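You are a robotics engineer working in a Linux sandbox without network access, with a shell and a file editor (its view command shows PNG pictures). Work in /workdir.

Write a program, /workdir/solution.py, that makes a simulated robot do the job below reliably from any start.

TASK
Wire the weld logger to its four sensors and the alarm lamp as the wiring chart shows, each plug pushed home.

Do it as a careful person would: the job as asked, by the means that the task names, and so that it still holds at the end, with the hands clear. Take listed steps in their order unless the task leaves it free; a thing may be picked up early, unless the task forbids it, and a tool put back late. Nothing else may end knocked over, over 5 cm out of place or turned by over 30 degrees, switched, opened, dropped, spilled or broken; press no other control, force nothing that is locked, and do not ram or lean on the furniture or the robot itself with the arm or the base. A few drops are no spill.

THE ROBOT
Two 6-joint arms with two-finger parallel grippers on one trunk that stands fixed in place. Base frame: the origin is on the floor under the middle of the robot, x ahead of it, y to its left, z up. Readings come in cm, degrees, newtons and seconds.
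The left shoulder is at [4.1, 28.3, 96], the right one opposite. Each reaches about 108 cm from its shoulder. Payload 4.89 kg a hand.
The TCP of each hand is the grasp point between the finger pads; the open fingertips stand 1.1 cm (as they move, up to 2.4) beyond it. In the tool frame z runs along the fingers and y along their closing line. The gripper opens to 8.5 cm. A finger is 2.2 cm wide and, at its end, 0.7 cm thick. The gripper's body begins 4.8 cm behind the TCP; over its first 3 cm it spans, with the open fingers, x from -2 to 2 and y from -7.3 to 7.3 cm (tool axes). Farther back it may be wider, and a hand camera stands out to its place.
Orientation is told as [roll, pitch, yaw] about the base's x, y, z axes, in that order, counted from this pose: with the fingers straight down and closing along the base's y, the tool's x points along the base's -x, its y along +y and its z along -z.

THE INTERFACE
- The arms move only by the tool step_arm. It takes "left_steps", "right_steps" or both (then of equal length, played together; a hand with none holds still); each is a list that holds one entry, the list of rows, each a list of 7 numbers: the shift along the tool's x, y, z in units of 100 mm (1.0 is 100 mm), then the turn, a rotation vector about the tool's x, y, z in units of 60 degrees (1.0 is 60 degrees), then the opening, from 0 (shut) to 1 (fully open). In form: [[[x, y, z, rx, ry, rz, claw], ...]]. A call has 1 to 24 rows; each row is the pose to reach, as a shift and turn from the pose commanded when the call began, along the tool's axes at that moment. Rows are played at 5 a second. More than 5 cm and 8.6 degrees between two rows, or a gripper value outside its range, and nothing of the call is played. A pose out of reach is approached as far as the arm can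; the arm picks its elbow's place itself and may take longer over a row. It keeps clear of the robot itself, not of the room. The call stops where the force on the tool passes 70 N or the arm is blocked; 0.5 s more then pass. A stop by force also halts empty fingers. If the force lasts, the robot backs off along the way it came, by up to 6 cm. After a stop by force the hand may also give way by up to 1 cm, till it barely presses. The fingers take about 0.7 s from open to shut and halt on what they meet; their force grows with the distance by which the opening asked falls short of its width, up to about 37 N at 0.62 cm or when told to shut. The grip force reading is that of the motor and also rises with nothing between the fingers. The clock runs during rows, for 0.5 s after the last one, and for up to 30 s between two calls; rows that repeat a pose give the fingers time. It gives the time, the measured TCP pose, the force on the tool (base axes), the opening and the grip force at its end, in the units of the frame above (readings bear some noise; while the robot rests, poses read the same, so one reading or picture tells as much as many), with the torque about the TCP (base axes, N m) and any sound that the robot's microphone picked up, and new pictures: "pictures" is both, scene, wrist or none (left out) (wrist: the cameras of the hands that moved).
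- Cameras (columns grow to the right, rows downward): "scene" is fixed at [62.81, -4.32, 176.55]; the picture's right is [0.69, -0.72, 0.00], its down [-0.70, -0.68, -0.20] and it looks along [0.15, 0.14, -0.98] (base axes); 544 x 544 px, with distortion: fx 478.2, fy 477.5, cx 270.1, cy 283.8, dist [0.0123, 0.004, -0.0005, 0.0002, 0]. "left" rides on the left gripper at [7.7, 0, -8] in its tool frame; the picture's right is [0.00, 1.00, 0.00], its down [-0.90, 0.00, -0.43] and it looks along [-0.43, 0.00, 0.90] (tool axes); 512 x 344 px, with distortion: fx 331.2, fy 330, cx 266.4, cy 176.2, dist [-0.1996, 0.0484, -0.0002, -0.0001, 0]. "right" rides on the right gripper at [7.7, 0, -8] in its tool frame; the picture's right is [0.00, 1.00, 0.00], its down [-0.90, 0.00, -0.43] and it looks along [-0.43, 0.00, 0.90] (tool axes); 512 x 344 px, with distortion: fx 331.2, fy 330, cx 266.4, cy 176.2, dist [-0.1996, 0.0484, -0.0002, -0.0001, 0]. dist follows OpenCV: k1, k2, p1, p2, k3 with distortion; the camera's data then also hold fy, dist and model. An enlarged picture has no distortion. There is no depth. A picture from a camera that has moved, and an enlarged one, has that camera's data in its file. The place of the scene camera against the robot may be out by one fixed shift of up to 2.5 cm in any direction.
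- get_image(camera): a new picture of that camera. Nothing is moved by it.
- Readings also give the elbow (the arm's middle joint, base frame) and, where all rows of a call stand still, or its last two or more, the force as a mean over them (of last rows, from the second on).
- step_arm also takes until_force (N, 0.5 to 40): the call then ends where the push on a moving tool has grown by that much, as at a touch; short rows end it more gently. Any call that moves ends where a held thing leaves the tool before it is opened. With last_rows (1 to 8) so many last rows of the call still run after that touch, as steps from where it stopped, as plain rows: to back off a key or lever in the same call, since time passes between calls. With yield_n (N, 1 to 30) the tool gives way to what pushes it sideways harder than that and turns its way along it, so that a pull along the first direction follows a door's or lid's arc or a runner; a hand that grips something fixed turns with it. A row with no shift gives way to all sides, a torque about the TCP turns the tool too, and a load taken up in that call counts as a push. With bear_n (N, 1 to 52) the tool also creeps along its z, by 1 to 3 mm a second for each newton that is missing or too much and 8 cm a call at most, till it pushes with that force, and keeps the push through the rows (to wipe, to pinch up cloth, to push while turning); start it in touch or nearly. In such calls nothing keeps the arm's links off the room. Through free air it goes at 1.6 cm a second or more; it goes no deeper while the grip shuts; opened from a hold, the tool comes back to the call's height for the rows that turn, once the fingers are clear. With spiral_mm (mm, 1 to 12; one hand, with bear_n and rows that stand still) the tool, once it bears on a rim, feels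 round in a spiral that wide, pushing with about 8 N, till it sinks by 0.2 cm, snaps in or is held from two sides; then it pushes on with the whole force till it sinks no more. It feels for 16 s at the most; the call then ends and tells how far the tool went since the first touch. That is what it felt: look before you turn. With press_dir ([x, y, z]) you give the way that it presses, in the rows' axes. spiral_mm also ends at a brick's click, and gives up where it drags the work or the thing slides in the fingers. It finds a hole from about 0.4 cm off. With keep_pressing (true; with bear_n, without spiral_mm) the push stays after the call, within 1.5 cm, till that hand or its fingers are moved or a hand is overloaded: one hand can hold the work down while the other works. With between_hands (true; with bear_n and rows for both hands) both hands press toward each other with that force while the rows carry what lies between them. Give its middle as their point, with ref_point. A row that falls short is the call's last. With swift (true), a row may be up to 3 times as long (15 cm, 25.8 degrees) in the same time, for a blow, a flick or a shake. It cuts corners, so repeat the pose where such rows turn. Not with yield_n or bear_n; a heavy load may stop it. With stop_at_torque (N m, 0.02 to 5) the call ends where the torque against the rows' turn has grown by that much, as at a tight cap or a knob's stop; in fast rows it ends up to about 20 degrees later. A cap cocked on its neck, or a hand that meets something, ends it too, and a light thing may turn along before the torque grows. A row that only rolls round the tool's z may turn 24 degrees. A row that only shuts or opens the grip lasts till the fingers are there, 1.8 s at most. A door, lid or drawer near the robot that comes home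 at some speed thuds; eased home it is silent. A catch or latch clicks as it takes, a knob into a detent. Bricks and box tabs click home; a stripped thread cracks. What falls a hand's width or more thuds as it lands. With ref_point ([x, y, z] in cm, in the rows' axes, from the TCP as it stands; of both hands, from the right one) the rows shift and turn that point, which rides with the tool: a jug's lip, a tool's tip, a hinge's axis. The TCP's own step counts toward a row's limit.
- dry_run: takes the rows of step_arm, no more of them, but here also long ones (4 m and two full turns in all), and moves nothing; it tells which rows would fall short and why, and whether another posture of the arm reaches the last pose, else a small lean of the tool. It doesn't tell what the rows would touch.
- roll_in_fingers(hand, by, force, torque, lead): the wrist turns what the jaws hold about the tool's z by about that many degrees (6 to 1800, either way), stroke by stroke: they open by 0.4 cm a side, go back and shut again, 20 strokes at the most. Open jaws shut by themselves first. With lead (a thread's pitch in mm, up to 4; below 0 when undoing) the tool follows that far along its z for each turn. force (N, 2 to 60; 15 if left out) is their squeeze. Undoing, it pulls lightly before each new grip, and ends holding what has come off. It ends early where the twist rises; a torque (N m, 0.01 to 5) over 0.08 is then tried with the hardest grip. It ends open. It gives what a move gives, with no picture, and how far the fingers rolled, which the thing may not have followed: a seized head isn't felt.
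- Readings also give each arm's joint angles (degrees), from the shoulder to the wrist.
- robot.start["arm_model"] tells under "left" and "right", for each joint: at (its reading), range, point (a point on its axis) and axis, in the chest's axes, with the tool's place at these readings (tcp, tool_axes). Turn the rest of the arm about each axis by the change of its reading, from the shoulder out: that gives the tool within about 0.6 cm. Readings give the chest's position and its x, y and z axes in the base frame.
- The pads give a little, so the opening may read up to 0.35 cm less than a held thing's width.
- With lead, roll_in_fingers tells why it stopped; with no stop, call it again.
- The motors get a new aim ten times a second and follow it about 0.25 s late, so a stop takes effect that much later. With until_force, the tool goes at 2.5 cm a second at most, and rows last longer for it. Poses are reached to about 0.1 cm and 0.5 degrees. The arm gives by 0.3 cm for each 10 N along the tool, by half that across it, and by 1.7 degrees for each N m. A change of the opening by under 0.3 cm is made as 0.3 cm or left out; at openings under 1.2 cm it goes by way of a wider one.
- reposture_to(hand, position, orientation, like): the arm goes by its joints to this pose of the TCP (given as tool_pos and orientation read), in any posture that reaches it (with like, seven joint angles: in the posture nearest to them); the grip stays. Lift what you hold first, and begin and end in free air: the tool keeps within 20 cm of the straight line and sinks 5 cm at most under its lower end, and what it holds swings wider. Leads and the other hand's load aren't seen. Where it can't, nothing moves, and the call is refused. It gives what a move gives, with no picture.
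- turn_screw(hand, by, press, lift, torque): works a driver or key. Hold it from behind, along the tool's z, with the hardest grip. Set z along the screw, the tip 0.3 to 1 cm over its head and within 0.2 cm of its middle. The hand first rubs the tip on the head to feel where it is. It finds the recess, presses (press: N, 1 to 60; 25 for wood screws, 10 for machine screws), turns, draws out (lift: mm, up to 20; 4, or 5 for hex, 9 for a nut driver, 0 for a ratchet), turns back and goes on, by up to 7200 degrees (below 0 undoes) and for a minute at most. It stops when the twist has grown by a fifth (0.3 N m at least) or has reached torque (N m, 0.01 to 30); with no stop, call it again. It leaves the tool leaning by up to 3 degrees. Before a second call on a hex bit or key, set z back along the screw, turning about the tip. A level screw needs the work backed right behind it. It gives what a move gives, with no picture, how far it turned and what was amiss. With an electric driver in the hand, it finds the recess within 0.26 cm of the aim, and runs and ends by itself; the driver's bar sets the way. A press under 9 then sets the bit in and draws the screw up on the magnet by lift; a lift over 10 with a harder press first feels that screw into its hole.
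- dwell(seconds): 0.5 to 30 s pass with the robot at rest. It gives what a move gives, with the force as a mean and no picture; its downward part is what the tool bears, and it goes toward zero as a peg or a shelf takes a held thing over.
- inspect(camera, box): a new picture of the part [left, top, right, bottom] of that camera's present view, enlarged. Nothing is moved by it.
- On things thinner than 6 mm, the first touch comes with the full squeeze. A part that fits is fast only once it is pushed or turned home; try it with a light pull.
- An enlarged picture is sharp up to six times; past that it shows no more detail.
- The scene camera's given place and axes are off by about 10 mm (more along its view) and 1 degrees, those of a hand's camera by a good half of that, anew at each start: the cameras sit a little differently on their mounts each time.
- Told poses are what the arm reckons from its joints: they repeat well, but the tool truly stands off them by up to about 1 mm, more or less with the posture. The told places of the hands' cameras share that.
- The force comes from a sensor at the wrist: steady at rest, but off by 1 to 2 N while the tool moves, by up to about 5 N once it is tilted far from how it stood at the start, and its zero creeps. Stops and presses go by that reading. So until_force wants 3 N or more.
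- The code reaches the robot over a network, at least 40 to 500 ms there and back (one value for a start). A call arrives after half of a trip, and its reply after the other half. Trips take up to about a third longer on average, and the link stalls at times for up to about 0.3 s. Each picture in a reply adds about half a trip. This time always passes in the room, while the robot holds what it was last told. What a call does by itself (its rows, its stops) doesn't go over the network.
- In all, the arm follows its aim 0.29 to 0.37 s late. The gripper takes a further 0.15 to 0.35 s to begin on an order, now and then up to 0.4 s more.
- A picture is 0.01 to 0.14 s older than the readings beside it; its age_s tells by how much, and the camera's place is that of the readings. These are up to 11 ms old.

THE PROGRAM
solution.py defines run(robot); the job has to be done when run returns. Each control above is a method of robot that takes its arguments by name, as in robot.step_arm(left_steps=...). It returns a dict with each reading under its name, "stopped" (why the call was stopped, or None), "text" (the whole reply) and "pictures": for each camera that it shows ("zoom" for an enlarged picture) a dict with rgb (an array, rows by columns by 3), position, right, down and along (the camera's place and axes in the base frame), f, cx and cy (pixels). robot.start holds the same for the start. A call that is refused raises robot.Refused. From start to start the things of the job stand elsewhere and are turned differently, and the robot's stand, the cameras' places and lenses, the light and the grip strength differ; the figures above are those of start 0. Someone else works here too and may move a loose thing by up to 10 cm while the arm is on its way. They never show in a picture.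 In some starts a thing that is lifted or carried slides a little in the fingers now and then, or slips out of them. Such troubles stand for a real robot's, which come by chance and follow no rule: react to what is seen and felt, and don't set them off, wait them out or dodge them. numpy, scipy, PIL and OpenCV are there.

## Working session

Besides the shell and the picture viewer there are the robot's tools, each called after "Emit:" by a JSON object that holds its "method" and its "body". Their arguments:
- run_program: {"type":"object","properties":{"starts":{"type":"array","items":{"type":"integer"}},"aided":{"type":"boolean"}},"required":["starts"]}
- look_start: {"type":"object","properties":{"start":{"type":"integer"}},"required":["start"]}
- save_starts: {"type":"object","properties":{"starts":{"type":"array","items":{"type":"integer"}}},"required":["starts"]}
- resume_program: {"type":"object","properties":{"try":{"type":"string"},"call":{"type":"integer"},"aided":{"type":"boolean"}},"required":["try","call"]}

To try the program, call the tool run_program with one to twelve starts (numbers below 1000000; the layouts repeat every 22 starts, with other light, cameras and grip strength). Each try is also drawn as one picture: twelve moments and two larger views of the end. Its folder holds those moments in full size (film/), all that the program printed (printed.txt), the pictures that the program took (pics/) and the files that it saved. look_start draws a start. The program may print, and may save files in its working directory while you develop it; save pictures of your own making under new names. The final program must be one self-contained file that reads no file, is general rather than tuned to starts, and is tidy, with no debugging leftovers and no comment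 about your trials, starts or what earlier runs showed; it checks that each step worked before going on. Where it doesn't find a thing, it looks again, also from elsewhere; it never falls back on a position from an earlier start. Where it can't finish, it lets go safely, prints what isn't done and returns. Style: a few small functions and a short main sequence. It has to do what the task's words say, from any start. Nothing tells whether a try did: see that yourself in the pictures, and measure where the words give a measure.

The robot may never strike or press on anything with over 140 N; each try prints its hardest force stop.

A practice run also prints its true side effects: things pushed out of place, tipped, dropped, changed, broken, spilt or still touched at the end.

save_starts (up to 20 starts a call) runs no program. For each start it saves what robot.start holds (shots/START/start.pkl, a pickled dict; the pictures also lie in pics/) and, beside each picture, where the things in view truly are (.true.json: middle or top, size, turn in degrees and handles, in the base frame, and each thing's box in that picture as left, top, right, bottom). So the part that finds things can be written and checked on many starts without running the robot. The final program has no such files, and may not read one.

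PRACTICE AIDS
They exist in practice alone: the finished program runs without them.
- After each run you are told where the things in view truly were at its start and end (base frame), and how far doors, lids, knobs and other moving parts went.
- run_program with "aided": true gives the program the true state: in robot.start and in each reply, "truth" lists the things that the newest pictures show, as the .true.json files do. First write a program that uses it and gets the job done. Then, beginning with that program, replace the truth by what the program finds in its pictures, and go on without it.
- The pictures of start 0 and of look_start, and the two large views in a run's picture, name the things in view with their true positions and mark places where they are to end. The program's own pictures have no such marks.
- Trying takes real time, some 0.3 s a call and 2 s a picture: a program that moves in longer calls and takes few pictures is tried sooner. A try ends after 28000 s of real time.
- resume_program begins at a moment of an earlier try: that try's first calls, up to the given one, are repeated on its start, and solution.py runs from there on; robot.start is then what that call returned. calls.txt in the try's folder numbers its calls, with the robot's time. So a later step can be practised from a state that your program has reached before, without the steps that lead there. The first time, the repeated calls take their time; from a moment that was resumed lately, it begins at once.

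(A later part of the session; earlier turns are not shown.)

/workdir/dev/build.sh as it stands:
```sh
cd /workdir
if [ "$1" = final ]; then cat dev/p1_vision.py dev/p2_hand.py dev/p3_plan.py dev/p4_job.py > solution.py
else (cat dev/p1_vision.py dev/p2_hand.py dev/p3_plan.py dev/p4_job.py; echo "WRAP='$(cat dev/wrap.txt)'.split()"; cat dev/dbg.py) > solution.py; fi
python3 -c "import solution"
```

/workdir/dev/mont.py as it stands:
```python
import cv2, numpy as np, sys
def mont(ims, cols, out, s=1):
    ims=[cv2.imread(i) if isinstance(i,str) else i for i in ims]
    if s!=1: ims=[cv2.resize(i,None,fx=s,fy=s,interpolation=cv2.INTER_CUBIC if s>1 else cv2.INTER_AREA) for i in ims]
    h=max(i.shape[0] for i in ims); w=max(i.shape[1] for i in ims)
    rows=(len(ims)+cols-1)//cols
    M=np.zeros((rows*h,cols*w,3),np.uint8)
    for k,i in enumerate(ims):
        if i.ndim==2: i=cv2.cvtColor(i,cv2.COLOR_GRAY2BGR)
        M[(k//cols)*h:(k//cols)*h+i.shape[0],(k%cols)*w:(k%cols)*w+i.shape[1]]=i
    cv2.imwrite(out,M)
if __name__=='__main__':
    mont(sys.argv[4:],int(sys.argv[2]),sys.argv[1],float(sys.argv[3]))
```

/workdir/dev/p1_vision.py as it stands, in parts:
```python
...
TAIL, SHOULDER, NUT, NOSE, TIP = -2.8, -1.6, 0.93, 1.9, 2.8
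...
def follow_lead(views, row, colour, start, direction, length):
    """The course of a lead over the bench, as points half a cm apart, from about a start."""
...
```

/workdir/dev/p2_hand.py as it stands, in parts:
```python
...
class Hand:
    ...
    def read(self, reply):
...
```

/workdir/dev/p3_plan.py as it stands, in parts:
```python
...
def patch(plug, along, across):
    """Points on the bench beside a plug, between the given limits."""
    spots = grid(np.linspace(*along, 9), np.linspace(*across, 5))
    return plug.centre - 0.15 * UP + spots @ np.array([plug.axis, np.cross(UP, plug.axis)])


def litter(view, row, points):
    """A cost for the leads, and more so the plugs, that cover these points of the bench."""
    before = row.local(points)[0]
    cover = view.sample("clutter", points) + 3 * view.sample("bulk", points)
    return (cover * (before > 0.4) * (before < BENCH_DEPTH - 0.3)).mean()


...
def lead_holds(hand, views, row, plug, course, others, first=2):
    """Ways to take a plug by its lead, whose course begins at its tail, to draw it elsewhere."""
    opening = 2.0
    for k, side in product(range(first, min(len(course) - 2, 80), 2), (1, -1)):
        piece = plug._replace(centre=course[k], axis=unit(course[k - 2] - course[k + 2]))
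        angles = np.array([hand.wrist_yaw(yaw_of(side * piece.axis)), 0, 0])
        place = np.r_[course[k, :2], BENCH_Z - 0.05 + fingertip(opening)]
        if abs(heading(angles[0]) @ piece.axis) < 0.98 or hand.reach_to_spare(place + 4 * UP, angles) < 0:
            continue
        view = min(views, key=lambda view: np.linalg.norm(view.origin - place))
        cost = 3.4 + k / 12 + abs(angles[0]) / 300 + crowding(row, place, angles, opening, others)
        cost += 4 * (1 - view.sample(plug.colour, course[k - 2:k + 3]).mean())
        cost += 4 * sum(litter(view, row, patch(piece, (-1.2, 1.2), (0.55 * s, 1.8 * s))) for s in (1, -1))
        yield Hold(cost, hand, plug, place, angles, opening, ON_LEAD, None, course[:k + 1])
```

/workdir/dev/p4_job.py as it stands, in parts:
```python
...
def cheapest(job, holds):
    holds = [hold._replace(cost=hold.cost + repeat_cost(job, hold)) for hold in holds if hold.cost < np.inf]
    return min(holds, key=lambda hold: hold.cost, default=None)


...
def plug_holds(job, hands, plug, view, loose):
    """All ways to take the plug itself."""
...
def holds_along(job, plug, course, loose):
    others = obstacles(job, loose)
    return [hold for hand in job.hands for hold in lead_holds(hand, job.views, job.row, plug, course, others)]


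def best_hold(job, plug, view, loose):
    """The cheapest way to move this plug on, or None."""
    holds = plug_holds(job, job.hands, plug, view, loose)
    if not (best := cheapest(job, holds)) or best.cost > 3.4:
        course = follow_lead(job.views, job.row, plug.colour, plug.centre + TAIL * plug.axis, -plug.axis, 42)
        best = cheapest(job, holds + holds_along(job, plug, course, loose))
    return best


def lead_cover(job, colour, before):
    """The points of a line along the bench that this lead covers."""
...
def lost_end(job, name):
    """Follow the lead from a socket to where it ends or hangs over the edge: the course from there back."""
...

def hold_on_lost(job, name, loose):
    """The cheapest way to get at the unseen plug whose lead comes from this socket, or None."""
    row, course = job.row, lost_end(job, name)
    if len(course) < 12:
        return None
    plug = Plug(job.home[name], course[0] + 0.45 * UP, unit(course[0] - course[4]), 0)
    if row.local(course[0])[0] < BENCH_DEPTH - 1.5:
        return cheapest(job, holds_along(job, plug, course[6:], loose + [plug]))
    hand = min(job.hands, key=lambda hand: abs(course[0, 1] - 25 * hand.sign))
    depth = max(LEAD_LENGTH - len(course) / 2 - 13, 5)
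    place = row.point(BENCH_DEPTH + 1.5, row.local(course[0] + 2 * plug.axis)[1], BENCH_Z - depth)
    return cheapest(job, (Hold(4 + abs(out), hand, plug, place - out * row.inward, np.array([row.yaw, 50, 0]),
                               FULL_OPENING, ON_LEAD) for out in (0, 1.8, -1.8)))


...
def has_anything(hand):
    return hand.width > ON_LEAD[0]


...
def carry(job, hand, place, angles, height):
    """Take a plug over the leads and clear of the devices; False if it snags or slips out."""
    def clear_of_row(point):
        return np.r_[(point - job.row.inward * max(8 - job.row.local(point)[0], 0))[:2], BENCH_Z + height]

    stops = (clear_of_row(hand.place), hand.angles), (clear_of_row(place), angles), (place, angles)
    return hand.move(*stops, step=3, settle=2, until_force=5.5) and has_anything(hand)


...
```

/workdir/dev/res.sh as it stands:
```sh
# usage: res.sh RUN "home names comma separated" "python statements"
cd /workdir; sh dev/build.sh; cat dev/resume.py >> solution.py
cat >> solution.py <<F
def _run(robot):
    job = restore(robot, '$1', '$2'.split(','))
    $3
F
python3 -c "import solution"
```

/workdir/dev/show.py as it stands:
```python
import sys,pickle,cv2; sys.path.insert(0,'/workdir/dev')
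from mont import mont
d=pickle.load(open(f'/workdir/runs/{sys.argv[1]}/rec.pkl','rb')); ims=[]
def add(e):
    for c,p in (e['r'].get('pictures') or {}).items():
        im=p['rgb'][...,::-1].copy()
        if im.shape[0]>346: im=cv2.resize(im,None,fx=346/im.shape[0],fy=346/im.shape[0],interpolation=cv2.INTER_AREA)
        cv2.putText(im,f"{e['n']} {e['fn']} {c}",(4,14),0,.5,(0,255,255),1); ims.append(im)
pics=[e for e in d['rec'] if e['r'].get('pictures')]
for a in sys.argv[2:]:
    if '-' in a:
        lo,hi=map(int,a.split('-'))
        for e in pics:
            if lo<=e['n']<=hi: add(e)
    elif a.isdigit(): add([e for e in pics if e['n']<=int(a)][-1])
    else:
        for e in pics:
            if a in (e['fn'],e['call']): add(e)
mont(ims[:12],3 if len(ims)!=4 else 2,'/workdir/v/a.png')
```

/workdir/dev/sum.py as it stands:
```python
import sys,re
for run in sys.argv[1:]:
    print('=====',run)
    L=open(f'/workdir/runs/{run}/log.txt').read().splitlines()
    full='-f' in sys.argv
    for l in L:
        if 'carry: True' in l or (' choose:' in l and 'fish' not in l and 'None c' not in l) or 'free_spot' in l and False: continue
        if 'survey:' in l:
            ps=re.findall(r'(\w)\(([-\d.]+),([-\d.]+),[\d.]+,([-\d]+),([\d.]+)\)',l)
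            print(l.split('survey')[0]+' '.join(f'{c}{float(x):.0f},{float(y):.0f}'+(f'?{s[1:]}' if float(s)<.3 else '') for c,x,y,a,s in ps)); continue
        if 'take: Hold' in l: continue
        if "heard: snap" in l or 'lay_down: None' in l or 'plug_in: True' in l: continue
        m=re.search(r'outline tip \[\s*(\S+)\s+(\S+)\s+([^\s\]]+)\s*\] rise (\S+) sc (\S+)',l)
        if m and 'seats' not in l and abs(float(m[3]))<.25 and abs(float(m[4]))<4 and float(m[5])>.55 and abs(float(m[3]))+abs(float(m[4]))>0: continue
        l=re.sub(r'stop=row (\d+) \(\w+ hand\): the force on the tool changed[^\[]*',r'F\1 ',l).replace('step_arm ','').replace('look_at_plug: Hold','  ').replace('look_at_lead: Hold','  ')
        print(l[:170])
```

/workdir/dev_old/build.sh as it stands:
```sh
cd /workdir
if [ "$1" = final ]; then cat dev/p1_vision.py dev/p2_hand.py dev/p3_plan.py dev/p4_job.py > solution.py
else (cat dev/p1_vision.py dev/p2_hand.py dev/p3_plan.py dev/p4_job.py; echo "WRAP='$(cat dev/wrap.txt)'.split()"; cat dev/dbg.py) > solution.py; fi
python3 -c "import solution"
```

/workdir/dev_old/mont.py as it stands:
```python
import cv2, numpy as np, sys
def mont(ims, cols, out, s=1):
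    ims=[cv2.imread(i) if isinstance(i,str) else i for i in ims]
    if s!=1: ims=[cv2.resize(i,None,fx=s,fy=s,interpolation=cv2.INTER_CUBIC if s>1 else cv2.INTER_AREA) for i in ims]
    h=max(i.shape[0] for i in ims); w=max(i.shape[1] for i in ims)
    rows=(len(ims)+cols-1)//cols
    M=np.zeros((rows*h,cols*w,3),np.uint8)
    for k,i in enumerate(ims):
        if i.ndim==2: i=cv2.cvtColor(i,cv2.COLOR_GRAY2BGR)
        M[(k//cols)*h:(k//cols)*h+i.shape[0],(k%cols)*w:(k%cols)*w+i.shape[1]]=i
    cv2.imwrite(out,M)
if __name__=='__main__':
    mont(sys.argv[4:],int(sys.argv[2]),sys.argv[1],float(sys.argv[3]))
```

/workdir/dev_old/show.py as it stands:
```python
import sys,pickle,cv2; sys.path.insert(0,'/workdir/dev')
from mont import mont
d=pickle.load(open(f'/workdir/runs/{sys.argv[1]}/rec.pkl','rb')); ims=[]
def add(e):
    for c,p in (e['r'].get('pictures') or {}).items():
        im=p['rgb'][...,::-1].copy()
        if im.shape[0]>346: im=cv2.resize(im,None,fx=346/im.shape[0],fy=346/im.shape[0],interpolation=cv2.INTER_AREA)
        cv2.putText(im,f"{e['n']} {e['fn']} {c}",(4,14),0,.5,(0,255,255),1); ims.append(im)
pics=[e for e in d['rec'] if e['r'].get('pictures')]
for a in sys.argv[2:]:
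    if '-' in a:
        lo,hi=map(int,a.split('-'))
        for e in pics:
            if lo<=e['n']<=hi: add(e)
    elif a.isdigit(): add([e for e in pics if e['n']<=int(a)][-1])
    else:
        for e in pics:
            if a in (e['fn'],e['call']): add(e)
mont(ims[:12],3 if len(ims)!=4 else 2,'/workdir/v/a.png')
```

```bash
cd /workdir; python3 dev/sum.py 016_start40 | grep -v "sc 0\.[4-9].$" | cut -c1-200; python3 dev/show.py 016_start40 look_at_lead look_at_plug
```

```text
===== 016_start40
[6 t438] g84,3?.14 w84,-10
[6 t438] choose: Hold(lead8 l green [84.2  3.4] sc0.14 ang[-56.   0.   0.] w2.0 s-10.8 z76.32 -> None c4.9)
[8 t442]   (lead8 l green [84.2  3.4] sc0.14 ang[-56.   0.   0.] w2.0 s-10.3 z76.32 -> None c4.8)
[12 t452] free_spot: [-11.33   6.81   0.  ]
[19 t471] g77,1 w84,-10
[19 t471] choose: Hold(lead12 r white [84.3 -9.9] sc0.33 ang[22.  0.  0.] w2.0 s-13.5 z76.32 -> None c7.1)
[21 t475]   (lead12 r white [84.3 -9.9] sc0.33 ang[25.  0.  0.] w2.0 s-13.2 z76.32 -> None c6.8)
   [24] take F9 [] p=[76.62, -21.16, 76.97] f=[1.0, -0.2, 1.3] w=2.0
[27 t490] take: None
   width [2.0, 0.0, 2.0, 2.0] z [76.97, 76.91, 76.93, 90.91]
[30 t492] g77,1 w84,-8
[30 t492] choose: Hold(lead16 l white [84.5 -8.1] sc0.38 ang[44.  0.  0.] w2.0 s3.2 z76.32 -> None c6.2)
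[32 t496]   (lead16 l white [84.5 -8.1] sc0.38 ang[41.  0.  0.] w2.0 s2.9 z76.32 -> None c6.2)
   [35] take F9 [] p=[73.6, -7.58, 76.84] f=[0.8, -1.1, 1.7] w=1.95
[38 t511] take: None
   width [1.95, 0.0, 2.0, 2.0] z [76.84, 76.87, 76.76, 90.78]
[41 t514] g77,1 w84,-8
[41 t514] choose: Hold(lead16 l white [84.5 -8.2] sc0.37 ang[43.  0.  0.] w2.0 s3.2 z76.32 -> None c8.2)
[43 t518]   (lead17 l white [84.5 -8.2] sc0.37 ang[43.  0.  0.] w2.0 s3.7 z76.32 -> None c8.3)
[47 t528] free_spot: [-12.71 -20.49   0.  ]
   [48] carry F3 [] p=[72.45, -9.01, 80.44] f=[1.9, -0.8, -0.2] w=0.29
[48 t532] carry: False
   [49] lay_down F15 [] p=[72.48, -8.95, 76.9] f=[1.4, 0.7, 0.6] w=0.29
[54 t542] g77,1 w84,-8
[54 t542] choose: Hold(lead17 l white [84.4 -8.2] sc0.34 ang[45.  0.  0.] w2.0 s5.0 z76.32 -> None c10.4)
[56 t547]   (lead17 l white [84.4 -8.2] sc0.34 ang[43.  0.  0.] w2.0 s4.7 z76.32 -> None c10.3)
[60 t557] free_spot: [-12.24 -19.09   0.  ]
   [61] carry F3 [] p=[72.19, -9.42, 80.41] f=[2.5, -0.1, -0.8] w=0.29
[61 t560] carry: False
[67 t571] g77,1 w84,-10
[67 t571] choose: Hold(lead5 r white [83.5 -9.6] sc0.35 ang[45.  0.  0.] w2.0 s-7.7 z76.32 -> None c6.4)
[69 t575]   (lead6 r white [83.5 -9.6] sc0.35 ang[44.  0.  0.] w2.0 s-8.2 z76.32 -> None c6.5)
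   [72] take F10 [] p=[79.02, -16.55, 76.44] f=[0.6, -0.6, 0.4] w=1.95
[73 t586] free_spot: [-11.2  -16.29   0.  ]
[80 t607] g77,1 w73,-24
[82 t611]   (side r white [ 73.2 -24.3] sc0.85 ang[69. 12.  0.] w3.1 s-0.7 z76.51 -> ALARM c1.3)
   [85] take F9 [] p=[72.97, -24.92, 76.52] f=[0.1, 0.2, -0.9] w=3.12
[88 t627] take: None
   width [3.12, 0.29, 3.07, 3.07] z [76.52, 76.61, 76.54, 90.54]
[91 t630] g77,1 w76,-17
[93 t635]   (side r white [ 76.3 -17.1] sc0.84 ang[65. 12.  0.] w3.1 s-0.7 z76.51 -> ALARM c0.0)
[106 t670] g77,1
[108 t674] look_at_plug: None
[111 t677] g77,1
[113 t680] look_at_plug: None
[116 t683] g77,1
[116 t683] choose: Hold(lead4 l green [76.8  0.8] sc0.51 ang[-52.   0.   0.] w2.0 s-6.7 z76.32 -> None c7.9)
[118 t687]   (lead5 l green [76.8  0.8] sc0.51 ang[-51.   0.   0.] w2.0 s-7.2 z76.32 -> None c7.2)
   [121] take F9 [] p=[72.66, 6.73, 76.79] f=[-0.2, -0.3, 2.4] w=2.03
[122 t697] free_spot: [ 0.1 11.   0. ]
   [123] carry F3 [] p=[72.72, 8.29, 80.45] f=[2.6, -0.8, 0.1] w=0.35
[123 t700] carry: False
   [124] lay_down F14 [] p=[72.77, 8.27, 76.9] f=[1.8, -1.6, 2.0] w=0.35
[129 t712] g78,2
[131 t715]   (side l green [77.7  2.2] sc0.71 ang[-45.  12.   0.] w2.7 s-1.8 z76.55 -> GAS FLOW c3.6)
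   [134] take F10 [] p=[76.6, 3.55, 77.02] f=[0.5, -2.1, 3.8] w=2.64
   [139] plug_in F8 [] p=[81.25, 13.01, 79.2] f=[-2.1, -1.2, 1.0] w=1.41
[141 t743] is_fast: False
   [143] plug_in stop=row 7 (left hand): the held thing left the tool; the commanded p [] p=[82.61, 13.01, 79.18] f=[-0.4, -1.1, 1.2] w=0.0
   outline tip [ 0.64 -0.16 -1.  ] rise -19.2 sc 0.39
[145 t751] is_fast: False
[145 t751] plug_in: False
[145 t751] free_spot: [-5.26 -0.89  0.  ]
[150 t758] g82,9
[152 t761]   (side l green [82.2  9.3] sc0.74 ang[-8. 12.  0.] w3.1 s-0.7 z76.51 -> GAS FLOW c0.0)
[176 t802] look_at_seats:  A  C  WIRE SPEED
['A', 'CURRENT', 'B', 'VOLTAGE', 'D', 'C', 'WIRE SPEED', 'E', 'ALARM', 'GAS FLOW']
   [182] press_again F8 [] p=[83.15, 3.51, 79.38] f=[-1.7, -3.0, 3.3] w=1.47
[184 t823] press_again: None
   [191] press_again F8 [] p=[83.26, -4.48, 79.35] f=[-1.3, -1.0, -1.0] w=1.47
[193 t847] press_again: None
   [199] press_again F7 [] p=[83.16, -21.97, 79.36] f=[-1.4, -1.7, 1.1] w=1.47
[201 t865] press_again: None
[215 t878] look_at_seats: 
['A', 'CURRENT', 'B', 'VOLTAGE', 'D', 'C', 'WIRE SPEED', 'E', 'ALARM', 'GAS FLOW']
```

View /workdir/v/a.png

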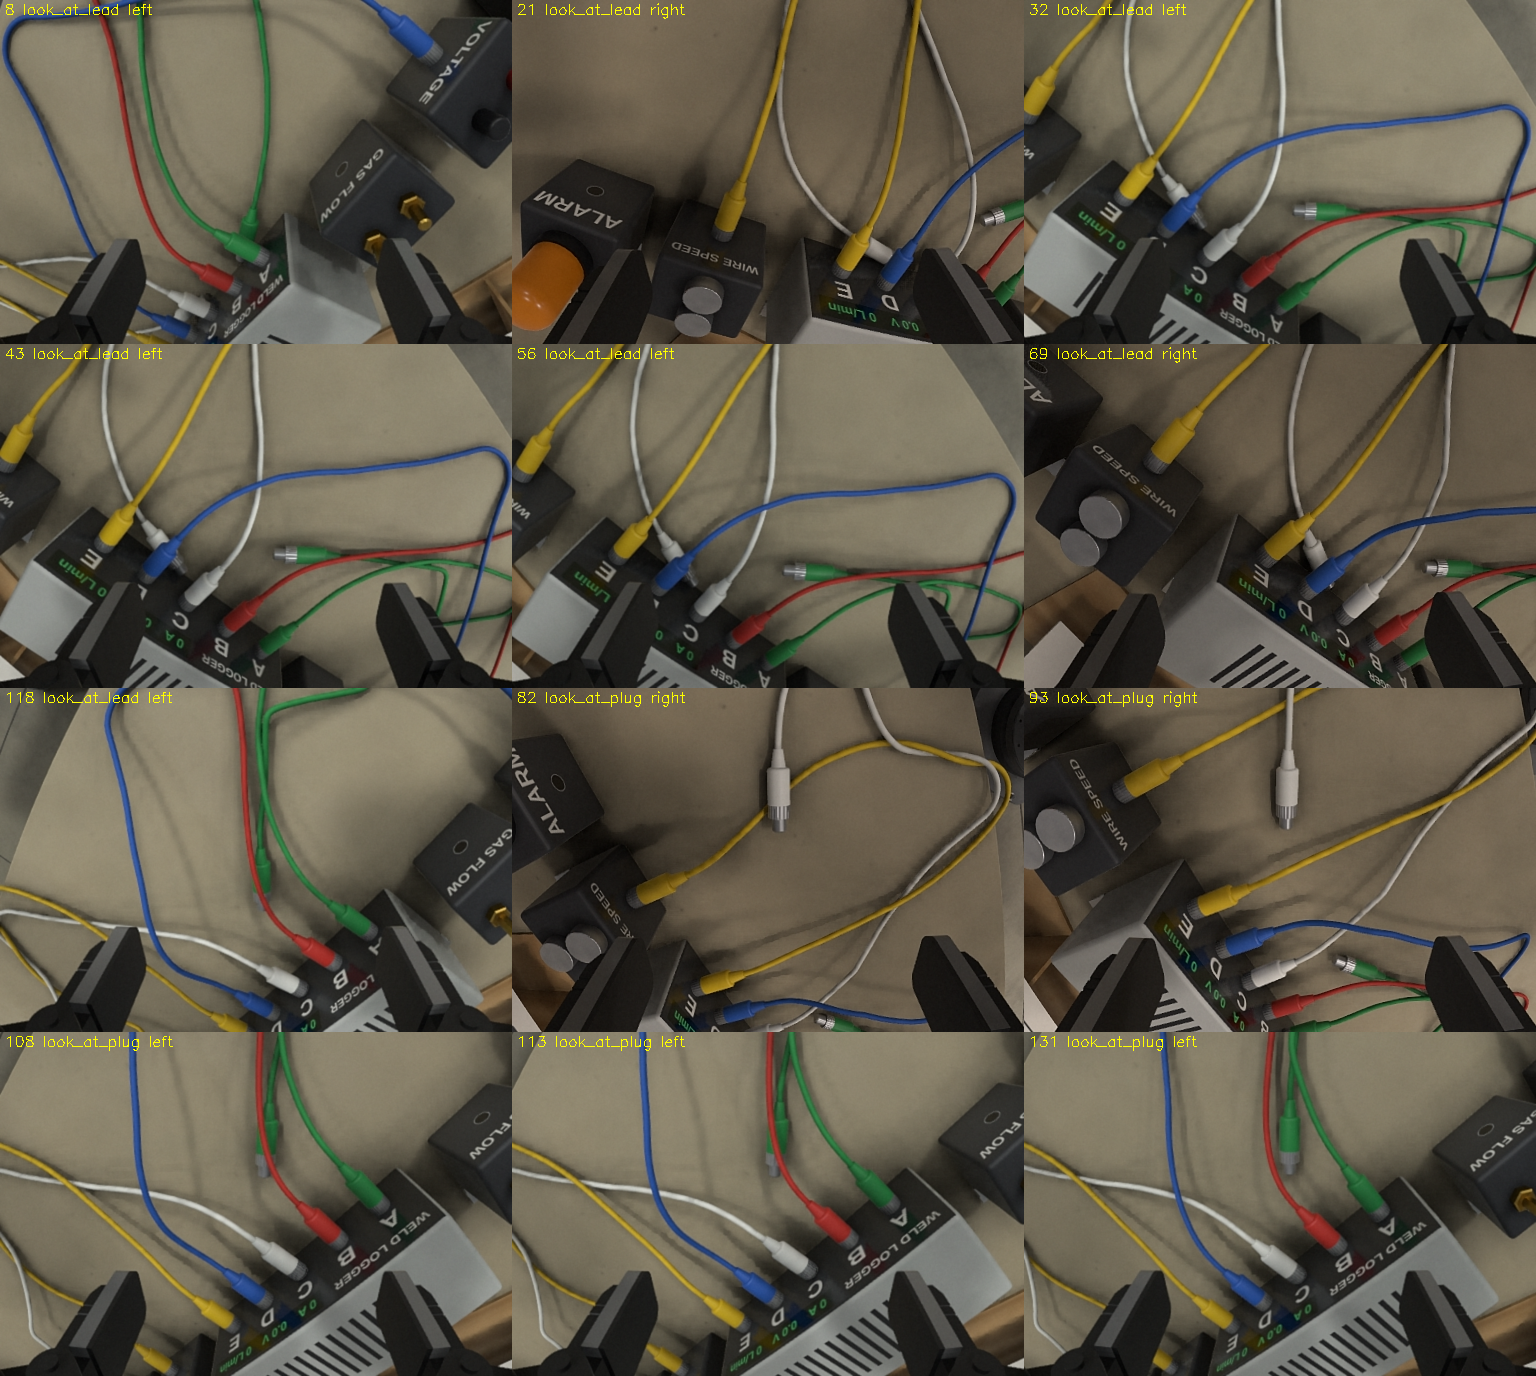

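```bash
cd /workdir; cat > dev/ed.py <<'E'
def sub(p,*pairs):
    p='/workdir/dev/'+p; s=open(p).read()
    for a,b in pairs:
        assert s.count(a)==1,(p,a,s.count(a))
        s=s.replace(a,b)
    open(p,'w').write(s)
E
cd dev; python3 - <<'E'
from ed import sub
sub('p3_plan.py',("cost += 4 * sum(litter(view, row, patch(piece, (-1.2, 1.2), (0.55 * s, 1.8 * s))) for s in (1, -1))",
"cost += 9 * sum(litter(view, row, patch(piece, (-1.8, 1.8), (0.45 * s, 1.9 * s))) for s in (1, -1))"),
("cost = 3.4 + k / 12","cost = 3.2 + k / 12"))
sub('p4_job.py',
('''def best_hold(job, plug, view, loose):
    """The cheapest way to move this plug on, or None."""
    holds = plug_holds(job, job.hands, plug, view, loose)
    if not (best := cheapest(job, holds)) or best.cost > 3.4:
        course = follow_lead(job.views, job.row, plug.colour, plug.centre + TAIL * plug.axis, -plug.axis, 42)
        best = cheapest(job, holds + holds_along(job, plug, course, loose))
    return best


''',''),
('''def hold_on_lost(''','''def lead_of(job, plug):
    """The course of a plug's lead from its tail; it is surest followed from the end that is home."""
    tail = plug.centre + TAIL * plug.axis
    for name in (name for name, colour in job.home.items() if colour == plug.colour):
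        course = lost_end(job, name)
        gaps = np.linalg.norm(course[:24] - plug.centre, axis=1)
        if gaps.min() < 1.5:
            return course[gaps.argmin() + 5:]
    return follow_lead(job.views, job.row, plug.colour, tail, -plug.axis, 42)


def best_hold(job, plug, view, loose):
    """The cheapest way to move this plug on, or None."""
    holds = plug_holds(job, job.hands, plug, view, loose)
    if not (best := cheapest(job, holds)) or best.cost > 3.2:
        best = cheapest(job, holds + holds_along(job, plug, lead_of(job, plug), loose))
    return best


def hold_on_lost('''),
("until_force=5.5) and has_anything(hand)","until_force=4.5) and has_anything(hand)"))
E
cd ..; sh dev/res.sh 014_start4 "CURRENT,WIRE SPEED" "survey(job, VIEWPOINTS[:1]); h = hold_on_lost(job, 'WIRE SPEED', []); _say(_fmt(h)); _g = Hand.grip; Hand.grip = lambda s, o: (_g(s, o), _say('grip', s.width, s.place), s.view()); fish(job, h); survey(job, VIEWPOINTS[:1]); job.hands[0].robot.get_image(camera='scene')"
```

```text
(no output)
```

Emit:
{"method": "resume_program", "body": {"try": "015_start4", "call": 72}}

```text
start 4: the program ran to its end; ended at 272 s after 21 calls; force stops 0; side effects: none; picture: runs/017_start4/film.png
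truly, at the start (base frame, cm): red lead middle [69.2, 19.7, 74.3]; red plug middle [66.8, 3.3, 74.7], turned 80.0 degrees; red plug middle [70.8, 3.2, 74.7], turned 162.0 degrees; blue lead middle [83.6, 8.1, 74.4]; blue plug middle [77.4, -6.3, 74.7], turned -1.0 degrees; blue plug middle [81.2, -8.9, 74.7], turned -16.0 degrees; green lead middle [86.0, 18.6, 74.4]; green plug middle [83.4, 1.9, 74.7], turned 175.0 degrees; green plug middle [89.7, 2.3, 74.7], turned 169.0 degrees; yellow lead middle [78.0, -44.2, 74.5]; yellow plug middle [69.3, -30.2, 74.7], turned -144.0 degrees; yellow plug middle [74.3, -28.4, 74.7], turned -162.0 degrees; white lead middle [85.4, -36.7, 74.3]; white plug middle [79.1, -21.5, 74.7], turned -163.0 degrees; white plug middle [83.2, -20.1, 74.7], turned 30.0 degrees
truly, at the end (base frame, cm): red lead middle [71.8, 24.8, 74.9]; red plug middle [89.2, 22.0, 77.6], turned -97.0 degrees; red plug middle [71.6, 7.3, 74.8], turned 37.0 degrees; blue lead middle [83.6, 8.1, 74.4]; blue plug middle [77.4, -6.3, 74.7], turned -1.0 degrees; blue plug middle [81.2, -8.9, 74.7], turned -16.0 degrees; green lead middle [86.0, 18.6, 74.4]; green plug middle [83.4, 1.9, 74.7], turned 175.0 degrees; green plug middle [89.7, 2.3, 74.7], turned 169.0 degrees; yellow lead middle [72.3, -28.3, 75.4]; yellow plug middle [79.0, -42.3, 74.8], turned -118.0 degrees; yellow plug middle [89.2, -32.0, 77.6], turned 90.0 degrees; white lead middle [85.4, -36.7, 74.3]; white plug middle [79.1, -21.5, 74.7], turned -163.0 degrees; white plug middle [83.2, -20.1, 74.7], turned 30.0 degrees
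home 2 calls 21
```

```bash
cd /workdir; cut -c1-150 runs/017_start4/log.txt; python3 dev/show.py 017_start4 3-21
```

```text
[3 t184] survey: g(83.3,1.8,74.8,-94,0.64)  g(89.7,2.2,74.8,-88,0.63)  r(71.5,7.1,74.8,-84,0.69)  b(81.0,-9.0,74.8,-107,0.68)  b(77.3,-6.4,74.8,-92,0.
Hold(fish r yellow [ 63.4 -33.3] sc0.00 ang[-0. 50.  0.] w8.5 s2.1 z51.00 -> None c4.0)
grip 0.32 [ 61.31 -33.35  50.97]
[11 t239] free_spot: [ 0.94 -3.    0.  ]
[13 t257] carry: True
grip 1.32 [ 76.38 -29.29  78.75]
[17 t265] lay_down: None
[17 t265] fish: None
[20 t270] survey: g(83.3,1.8,74.8,-92,0.62)  g(89.7,2.2,74.8,-87,0.57)  r(71.5,7.2,74.8,-84,0.69)  b(81.1,-9.0,74.8,-107,0.69)  b(77.3,-6.4,74.8,-91,0
```

View /workdir/v/a.png

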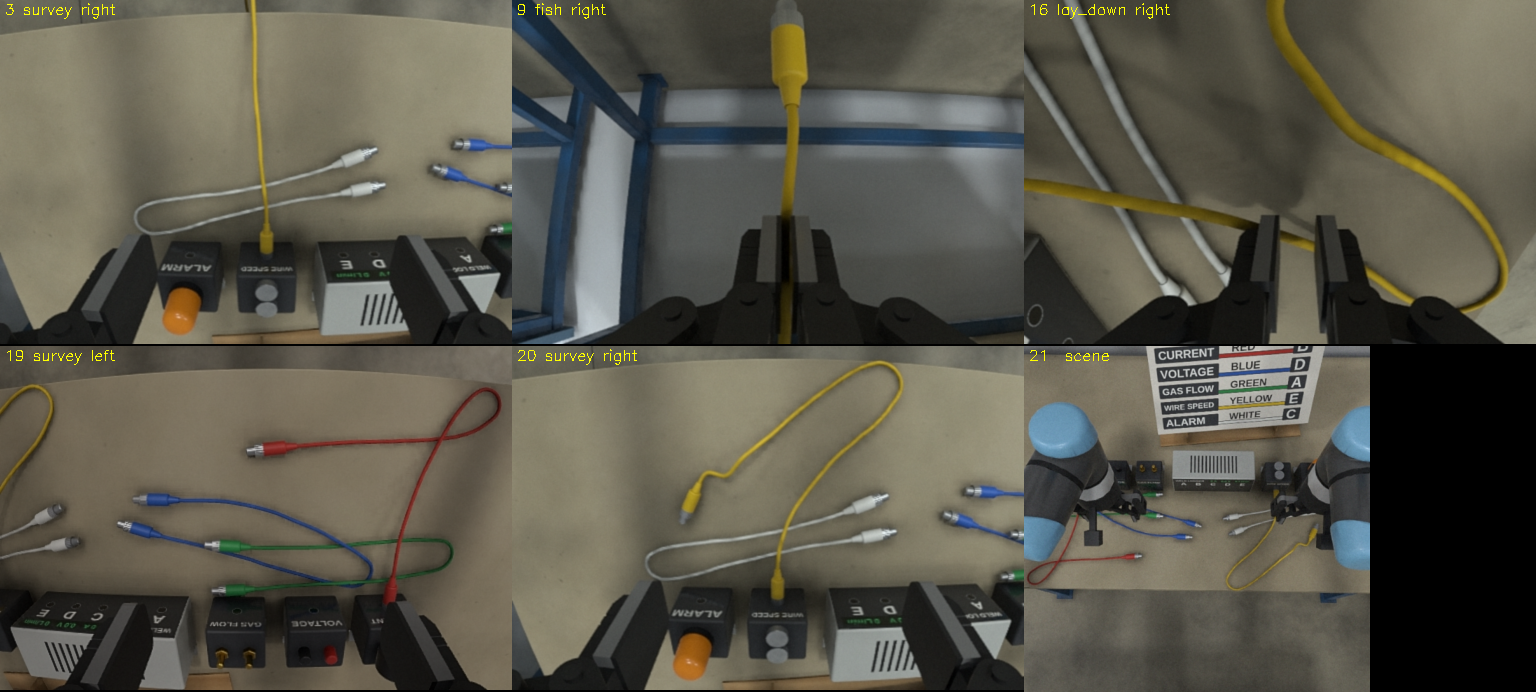

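```bash
cd /workdir; sh dev/build.sh
```

```text
(no output)
```

Emit:
{"method": "run_program", "body": {"starts": [55,62,42,28,38,41]}}

```text
start 55: the program ran to its end; ended at 984 s after 501 calls; force stops 0; side effects: none; picture: runs/018_start55/film.png
truly, at the start (base frame, cm): red lead middle [63.8, 21.8, 73.0]; red plug middle [65.9, 5.5, 74.8], turned -160.0 degrees; red plug middle [70.2, 6.9, 74.7], turned -161.0 degrees; blue lead middle [61.2, 9.6, 70.2]; blue plug middle [67.5, -3.5, 74.8], turned 26.0 degrees; blue plug middle [70.8, -1.2, 74.9], turned 172.0 degrees; green lead middle [81.3, 5.0, 74.3]; green plug middle [77.5, -11.2, 74.7], turned 33.0 degrees; green plug middle [81.5, -11.6, 74.7], turned 9.0 degrees; yellow lead middle [71.9, -46.2, 74.3]; yellow plug middle [72.2, -29.6, 74.7], turned 2.0 degrees; yellow plug middle [76.1, -30.2, 74.7], turned 57.0 degrees; white lead middle [80.2, -37.9, 74.3]; white plug middle [81.1, -21.3, 74.7], turned 25.0 degrees; white plug middle [85.1, -22.0, 74.7], turned 6.0 degrees
truly, at the end (base frame, cm): red lead middle [79.0, 3.8, 77.4]; red plug middle [89.2, -10.5, 77.6], turned -91.0 degrees; red plug middle [89.2, 22.0, 77.6], turned -89.0 degrees; blue lead middle [76.1, -0.5, 76.6]; blue plug middle [89.2, -18.5, 77.6], turned -90.0 degrees; blue plug middle [89.2, 12.5, 77.6], turned 92.0 degrees; green lead middle [75.4, 2.4, 75.3]; green plug middle [89.2, 3.0, 77.6], turned 131.0 degrees; green plug middle [89.2, -6.5, 77.6], turned 104.0 degrees; yellow lead middle [73.1, -27.8, 75.3]; yellow plug middle [89.2, -22.5, 77.5], turned 68.0 degrees; yellow plug middle [89.2, -32.0, 77.5], turned -68.0 degrees; white lead middle [74.4, -27.8, 75.3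]; white plug middle [89.2, -14.5, 77.6], turned 88.0 degrees; white plug middle [89.2, -41.5, 77.6], turned -81.0 degrees
home 10 calls 501

start 62: the program ran to its end; ended at 549 s after 225 calls; force stops 0; side effects: none; picture: runs/018_start62/film.png
truly, at the start (base frame, cm): red lead middle [67.7, 14.9, 74.3]; red plug middle [68.6, -1.9, 74.7], turned 162.0 degrees; red plug middle [72.4, -0.6, 74.7], turned -167.0 degrees; blue lead middle [71.1, 23.2, 74.3]; blue plug middle [69.3, 6.6, 74.7], turned 16.0 degrees; blue plug middle [73.3, 6.7, 74.7], turned 43.0 degrees; green lead middle [80.4, 22.4, 74.3]; green plug middle [77.4, 6.1, 74.7], turned 36.0 degrees; green plug middle [81.4, 5.8, 74.7], turned 12.0 degrees; yellow lead middle [63.1, -29.9, 74.3]; yellow plug middle [62.9, -13.3, 74.7], turned 3.0 degrees; yellow plug middle [66.9, -13.7, 74.7], turned 58.0 degrees; white lead middle [80.7, -36.1, 74.3]; white plug middle [80.8, -19.5, 74.7], turned 28.0 degrees; white plug middle [84.7, -20.0, 74.7], turned 9.0 degrees
truly, at the end (base frame, cm): red lead middle [70.2, 16.3, 75.5]; red plug middle [84.2, -0.5, 77.6], turned 111.0 degrees; red plug middle [84.2, 32.0, 77.6], turned -117.0 degrees; blue lead middle [69.9, 6.9, 75.6]; blue plug middle [84.2, -8.4, 77.6], turned -137.0 degrees; blue plug middle [84.2, 22.5, 77.6], turned 133.0 degrees; green lead middle [68.1, 9.2, 75.2]; green plug middle [84.2, 3.5, 77.6], turned 102.0 degrees; green plug middle [84.2, 13.0, 77.6], turned 92.0 degrees; yellow lead middle [75.3, -9.7, 76.0]; yellow plug middle [84.2, -12.4, 77.6], turned -83.0 degrees; yellow plug middle [84.2, -21.9, 77.6], turned 86.0 degrees; white lead middle [69.0, -22.1, 74.9]; white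 plug middle [84.2, -31.5, 77.6], turned 87.0 degrees; white plug middle [80.2, -6.8, 74.9], turned -28.0 degrees
home 10 calls 225

start 42: the program ran to its end; ended at 800 s after 292 calls; force stops 0; side effects: none; picture: runs/018_start42/film.png
truly, at the start (base frame, cm): red lead middle [60.9, 16.0, 74.2]; red plug middle [65.1, -0.1, 74.7], turned -160.0 degrees; red plug middle [68.8, 1.4, 74.7], turned -160.0 degrees; blue lead middle [69.4, 26.3, 74.3]; blue plug middle [68.0, 9.8, 74.7], turned 26.0 degrees; blue plug middle [72.0, 9.9, 74.7], turned 39.0 degrees; green lead middle [82.9, 26.4, 74.3]; green plug middle [80.8, 11.6, 74.7], turned -13.0 degrees; green plug middle [81.7, 9.9, 74.7], turned 110.0 degrees; yellow lead middle [68.3, -29.5, 74.3]; yellow plug middle [66.2, -13.1, 74.7], turned 10.0 degrees; yellow plug middle [70.2, -13.0, 74.7], turned 65.0 degrees; white lead middle [77.9, -24.4, 74.3]; white plug middle [76.8, -7.8, 74.7], turned 32.0 degrees; white plug middle [80.8, -8.0, 74.7], turned 13.0 degrees
truly, at the end (base frame, cm): red lead middle [70.3, 16.1, 75.6]; red plug middle [84.2, -0.5, 77.6], turned -93.0 degrees; red plug middle [84.2, 32.0, 77.6], turned -91.0 degrees; blue lead middle [72.2, 6.8, 76.1]; blue plug middle [84.2, 22.5, 77.6], turned -92.0 degrees; blue plug middle [84.2, -8.5, 77.6], turned -98.0 degrees; green lead middle [69.3, 10.3, 75.2]; green plug middle [84.2, 13.0, 77.6], turned 90.0 degrees; green plug middle [84.2, 3.5, 77.6], turned 100.0 degrees; yellow lead middle [69.8, -20.6, 75.4]; yellow plug middle [84.2, -22.0, 77.6], turned 79.0 degrees; yellow plug middle [84.2, -12.5, 77.6], turned -83.0 degrees; white lead middle [70.7, -20.9, 75.5]; white plug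 middle [84.2, -4.5, 77.6], turned 18.0 degrees; white plug middle [84.2, -31.5, 77.5], turned -5.0 degrees
home 10 calls 292

start 28: the program ran to its end; ended at 779 s after 296 calls; force stops 0; side effects: none; picture: runs/018_start28/film.png
truly, at the start (base frame, cm): red lead middle [73.4, 14.4, 74.3]; red plug middle [71.1, -2.4, 74.7], turned 40.0 degrees; red plug middle [75.1, -1.6, 74.7], turned 21.0 degrees; blue lead middle [57.4, 20.4, 72.3]; blue plug middle [64.3, 5.7, 74.8], turned -142.0 degrees; blue plug middle [67.7, 8.2, 74.7], turned -143.0 degrees; green lead middle [74.8, 26.4, 74.4]; green plug middle [79.7, 9.8, 74.8], turned -147.0 degrees; green plug middle [83.9, 13.4, 74.7], turned 22.0 degrees; yellow lead middle [62.0, -31.9, 74.3]; yellow plug middle [64.4, -15.4, 74.7], turned 6.0 degrees; yellow plug middle [68.3, -16.6, 74.7], turned -10.0 degrees; white lead middle [72.1, -29.1, 74.3]; white plug middle [76.0, -13.1, 74.7], turned 156.0 degrees; white plug middle [79.7, -14.3, 74.7], turned 14.0 degrees
truly, at the end (base frame, cm): red lead middle [72.2, 14.9, 76.0]; red plug middle [84.2, -0.5, 77.6], turned -106.0 degrees; red plug middle [84.2, 32.0, 77.6], turned 90.0 degrees; blue lead middle [70.2, 9.4, 75.5]; blue plug middle [84.2, -8.5, 77.6], turned 88.0 degrees; blue plug middle [84.2, 22.5, 77.5], turned -91.0 degrees; green lead middle [71.9, 14.7, 75.4]; green plug middle [84.2, 13.0, 77.6], turned -94.0 degrees; green plug middle [84.2, 3.5, 77.6], turned -91.0 degrees; yellow lead middle [69.8, -21.0, 75.3]; yellow plug middle [84.2, -12.5, 77.6], turned -89.0 degrees; yellow plug middle [84.2, -22.0, 77.6], turned -90.0 degrees; white lead middle [71.9, -21.3, 75.8]; white plug middle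 [84.2, -4.5, 77.6], turned -81.0 degrees; white plug middle [84.2, -31.5, 77.6], turned 85.0 degrees
home 10 calls 296

start 38: the program ran to its end; ended at 879 s after 343 calls; force stops 0; side effects: none; picture: runs/018_start38/film.png
truly, at the start (base frame, cm): red lead middle [67.5, 12.2, 74.4]; red plug middle [72.1, -4.4, 74.7], turned 26.0 degrees; red plug middle [75.3, -1.7, 74.7], turned 19.0 degrees; blue lead middle [63.6, 18.8, 74.3]; blue plug middle [66.5, 2.6, 74.7], turned 134.0 degrees; blue plug middle [70.3, 3.5, 74.7], turned -162.0 degrees; green lead middle [81.9, 20.3, 74.3]; green plug middle [78.4, 4.7, 74.7], turned -7.0 degrees; green plug middle [82.2, 3.5, 74.7], turned -10.0 degrees; yellow lead middle [55.3, -26.4, 69.4]; yellow plug middle [61.9, -12.9, 74.8], turned -33.0 degrees; yellow plug middle [64.7, -16.0, 74.8], turned -40.0 degrees; white lead middle [81.2, -27.2, 74.3]; white plug middle [76.8, -11.1, 74.7], turned 43.0 degrees; white plug middle [80.8, -10.6, 74.7], turned 24.0 degrees
truly, at the end (base frame, cm): red lead middle [70.1, 10.3, 75.4]; red plug middle [84.2, -5.5, 77.6], turned -126.0 degrees; red plug middle [84.2, 27.0, 77.6], turned 94.0 degrees; blue lead middle [69.9, 2.2, 75.3]; blue plug middle [84.2, -13.4, 77.5], turned -96.0 degrees; blue plug middle [84.2, 17.5, 77.6], turned -92.0 degrees; green lead middle [69.5, 3.0, 75.4]; green plug middle [84.2, -1.5, 77.6], turned 92.0 degrees; green plug middle [84.1, 8.1, 77.6], turned -173.0 degrees; yellow lead middle [71.5, -28.9, 75.8]; yellow plug middle [84.2, -27.0, 77.6], turned -90.0 degrees; yellow plug middle [84.2, -17.5, 77.6], turned -90.0 degrees; white lead middle [78.4, -24.6, 75.8]; white plug middle [84.2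, -9.5, 77.6], turned -91.0 degrees; white plug middle [84.2, -36.5, 77.5], turned 76.0 degrees
home 10 calls 343

start 41: the program ran to its end; ended at 743 s after 312 calls; force stops 0; side effects: none; picture: runs/018_start41/film.png
truly, at the start (base frame, cm): red lead middle [80.8, 17.0, 74.3]; red plug middle [74.8, 1.5, 74.7], turned 96.0 degrees; red plug middle [78.7, 0.5, 74.7], turned 96.0 degrees; blue lead middle [68.8, 16.9, 74.3]; blue plug middle [66.6, 0.4, 74.7], turned 13.0 degrees; blue plug middle [70.6, 0.4, 74.7], turned 37.0 degrees; green lead middle [80.6, 32.6, 74.4]; green plug middle [79.9, 16.6, 74.7], turned 38.0 degrees; green plug middle [83.9, 16.0, 74.7], turned 8.0 degrees; yellow lead middle [58.2, -32.3, 73.0]; yellow plug middle [64.2, -17.1, 74.7], turned -33.0 degrees; yellow plug middle [67.7, -19.2, 74.7], turned -32.0 degrees; white lead middle [81.8, -36.7, 74.3]; white plug middle [79.5, -21.0, 74.7], turned 43.0 degrees; white plug middle [83.3, -19.9, 74.7], turned 24.0 degrees
truly, at the end (base frame, cm): red lead middle [76.9, 18.7, 75.6]; red plug middle [84.2, -0.5, 77.5], turned 87.0 degrees; red plug middle [84.2, 32.0, 77.6], turned -88.0 degrees; blue lead middle [70.2, 7.0, 75.5]; blue plug middle [84.2, -8.5, 77.6], turned -91.0 degrees; blue plug middle [84.2, 22.5, 77.5], turned 153.0 degrees; green lead middle [68.3, 7.3, 75.2]; green plug middle [84.0, 3.5, 77.6], turned 86.0 degrees; green plug middle [84.2, 13.0, 77.6], turned -89.0 degrees; yellow lead middle [70.3, -12.9, 75.4]; yellow plug middle [84.2, -12.5, 77.6], turned -90.0 degrees; yellow plug middle [84.2, -22.0, 77.6], turned -90.0 degrees; white lead middle [71.1, -18.2, 75.5]; white plug middle [84.2, -31.5, 77.6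], turned -86.0 degrees; white plug middle [84.2, -4.5, 77.6], turned 88.0 degrees
home 10 calls 312
```

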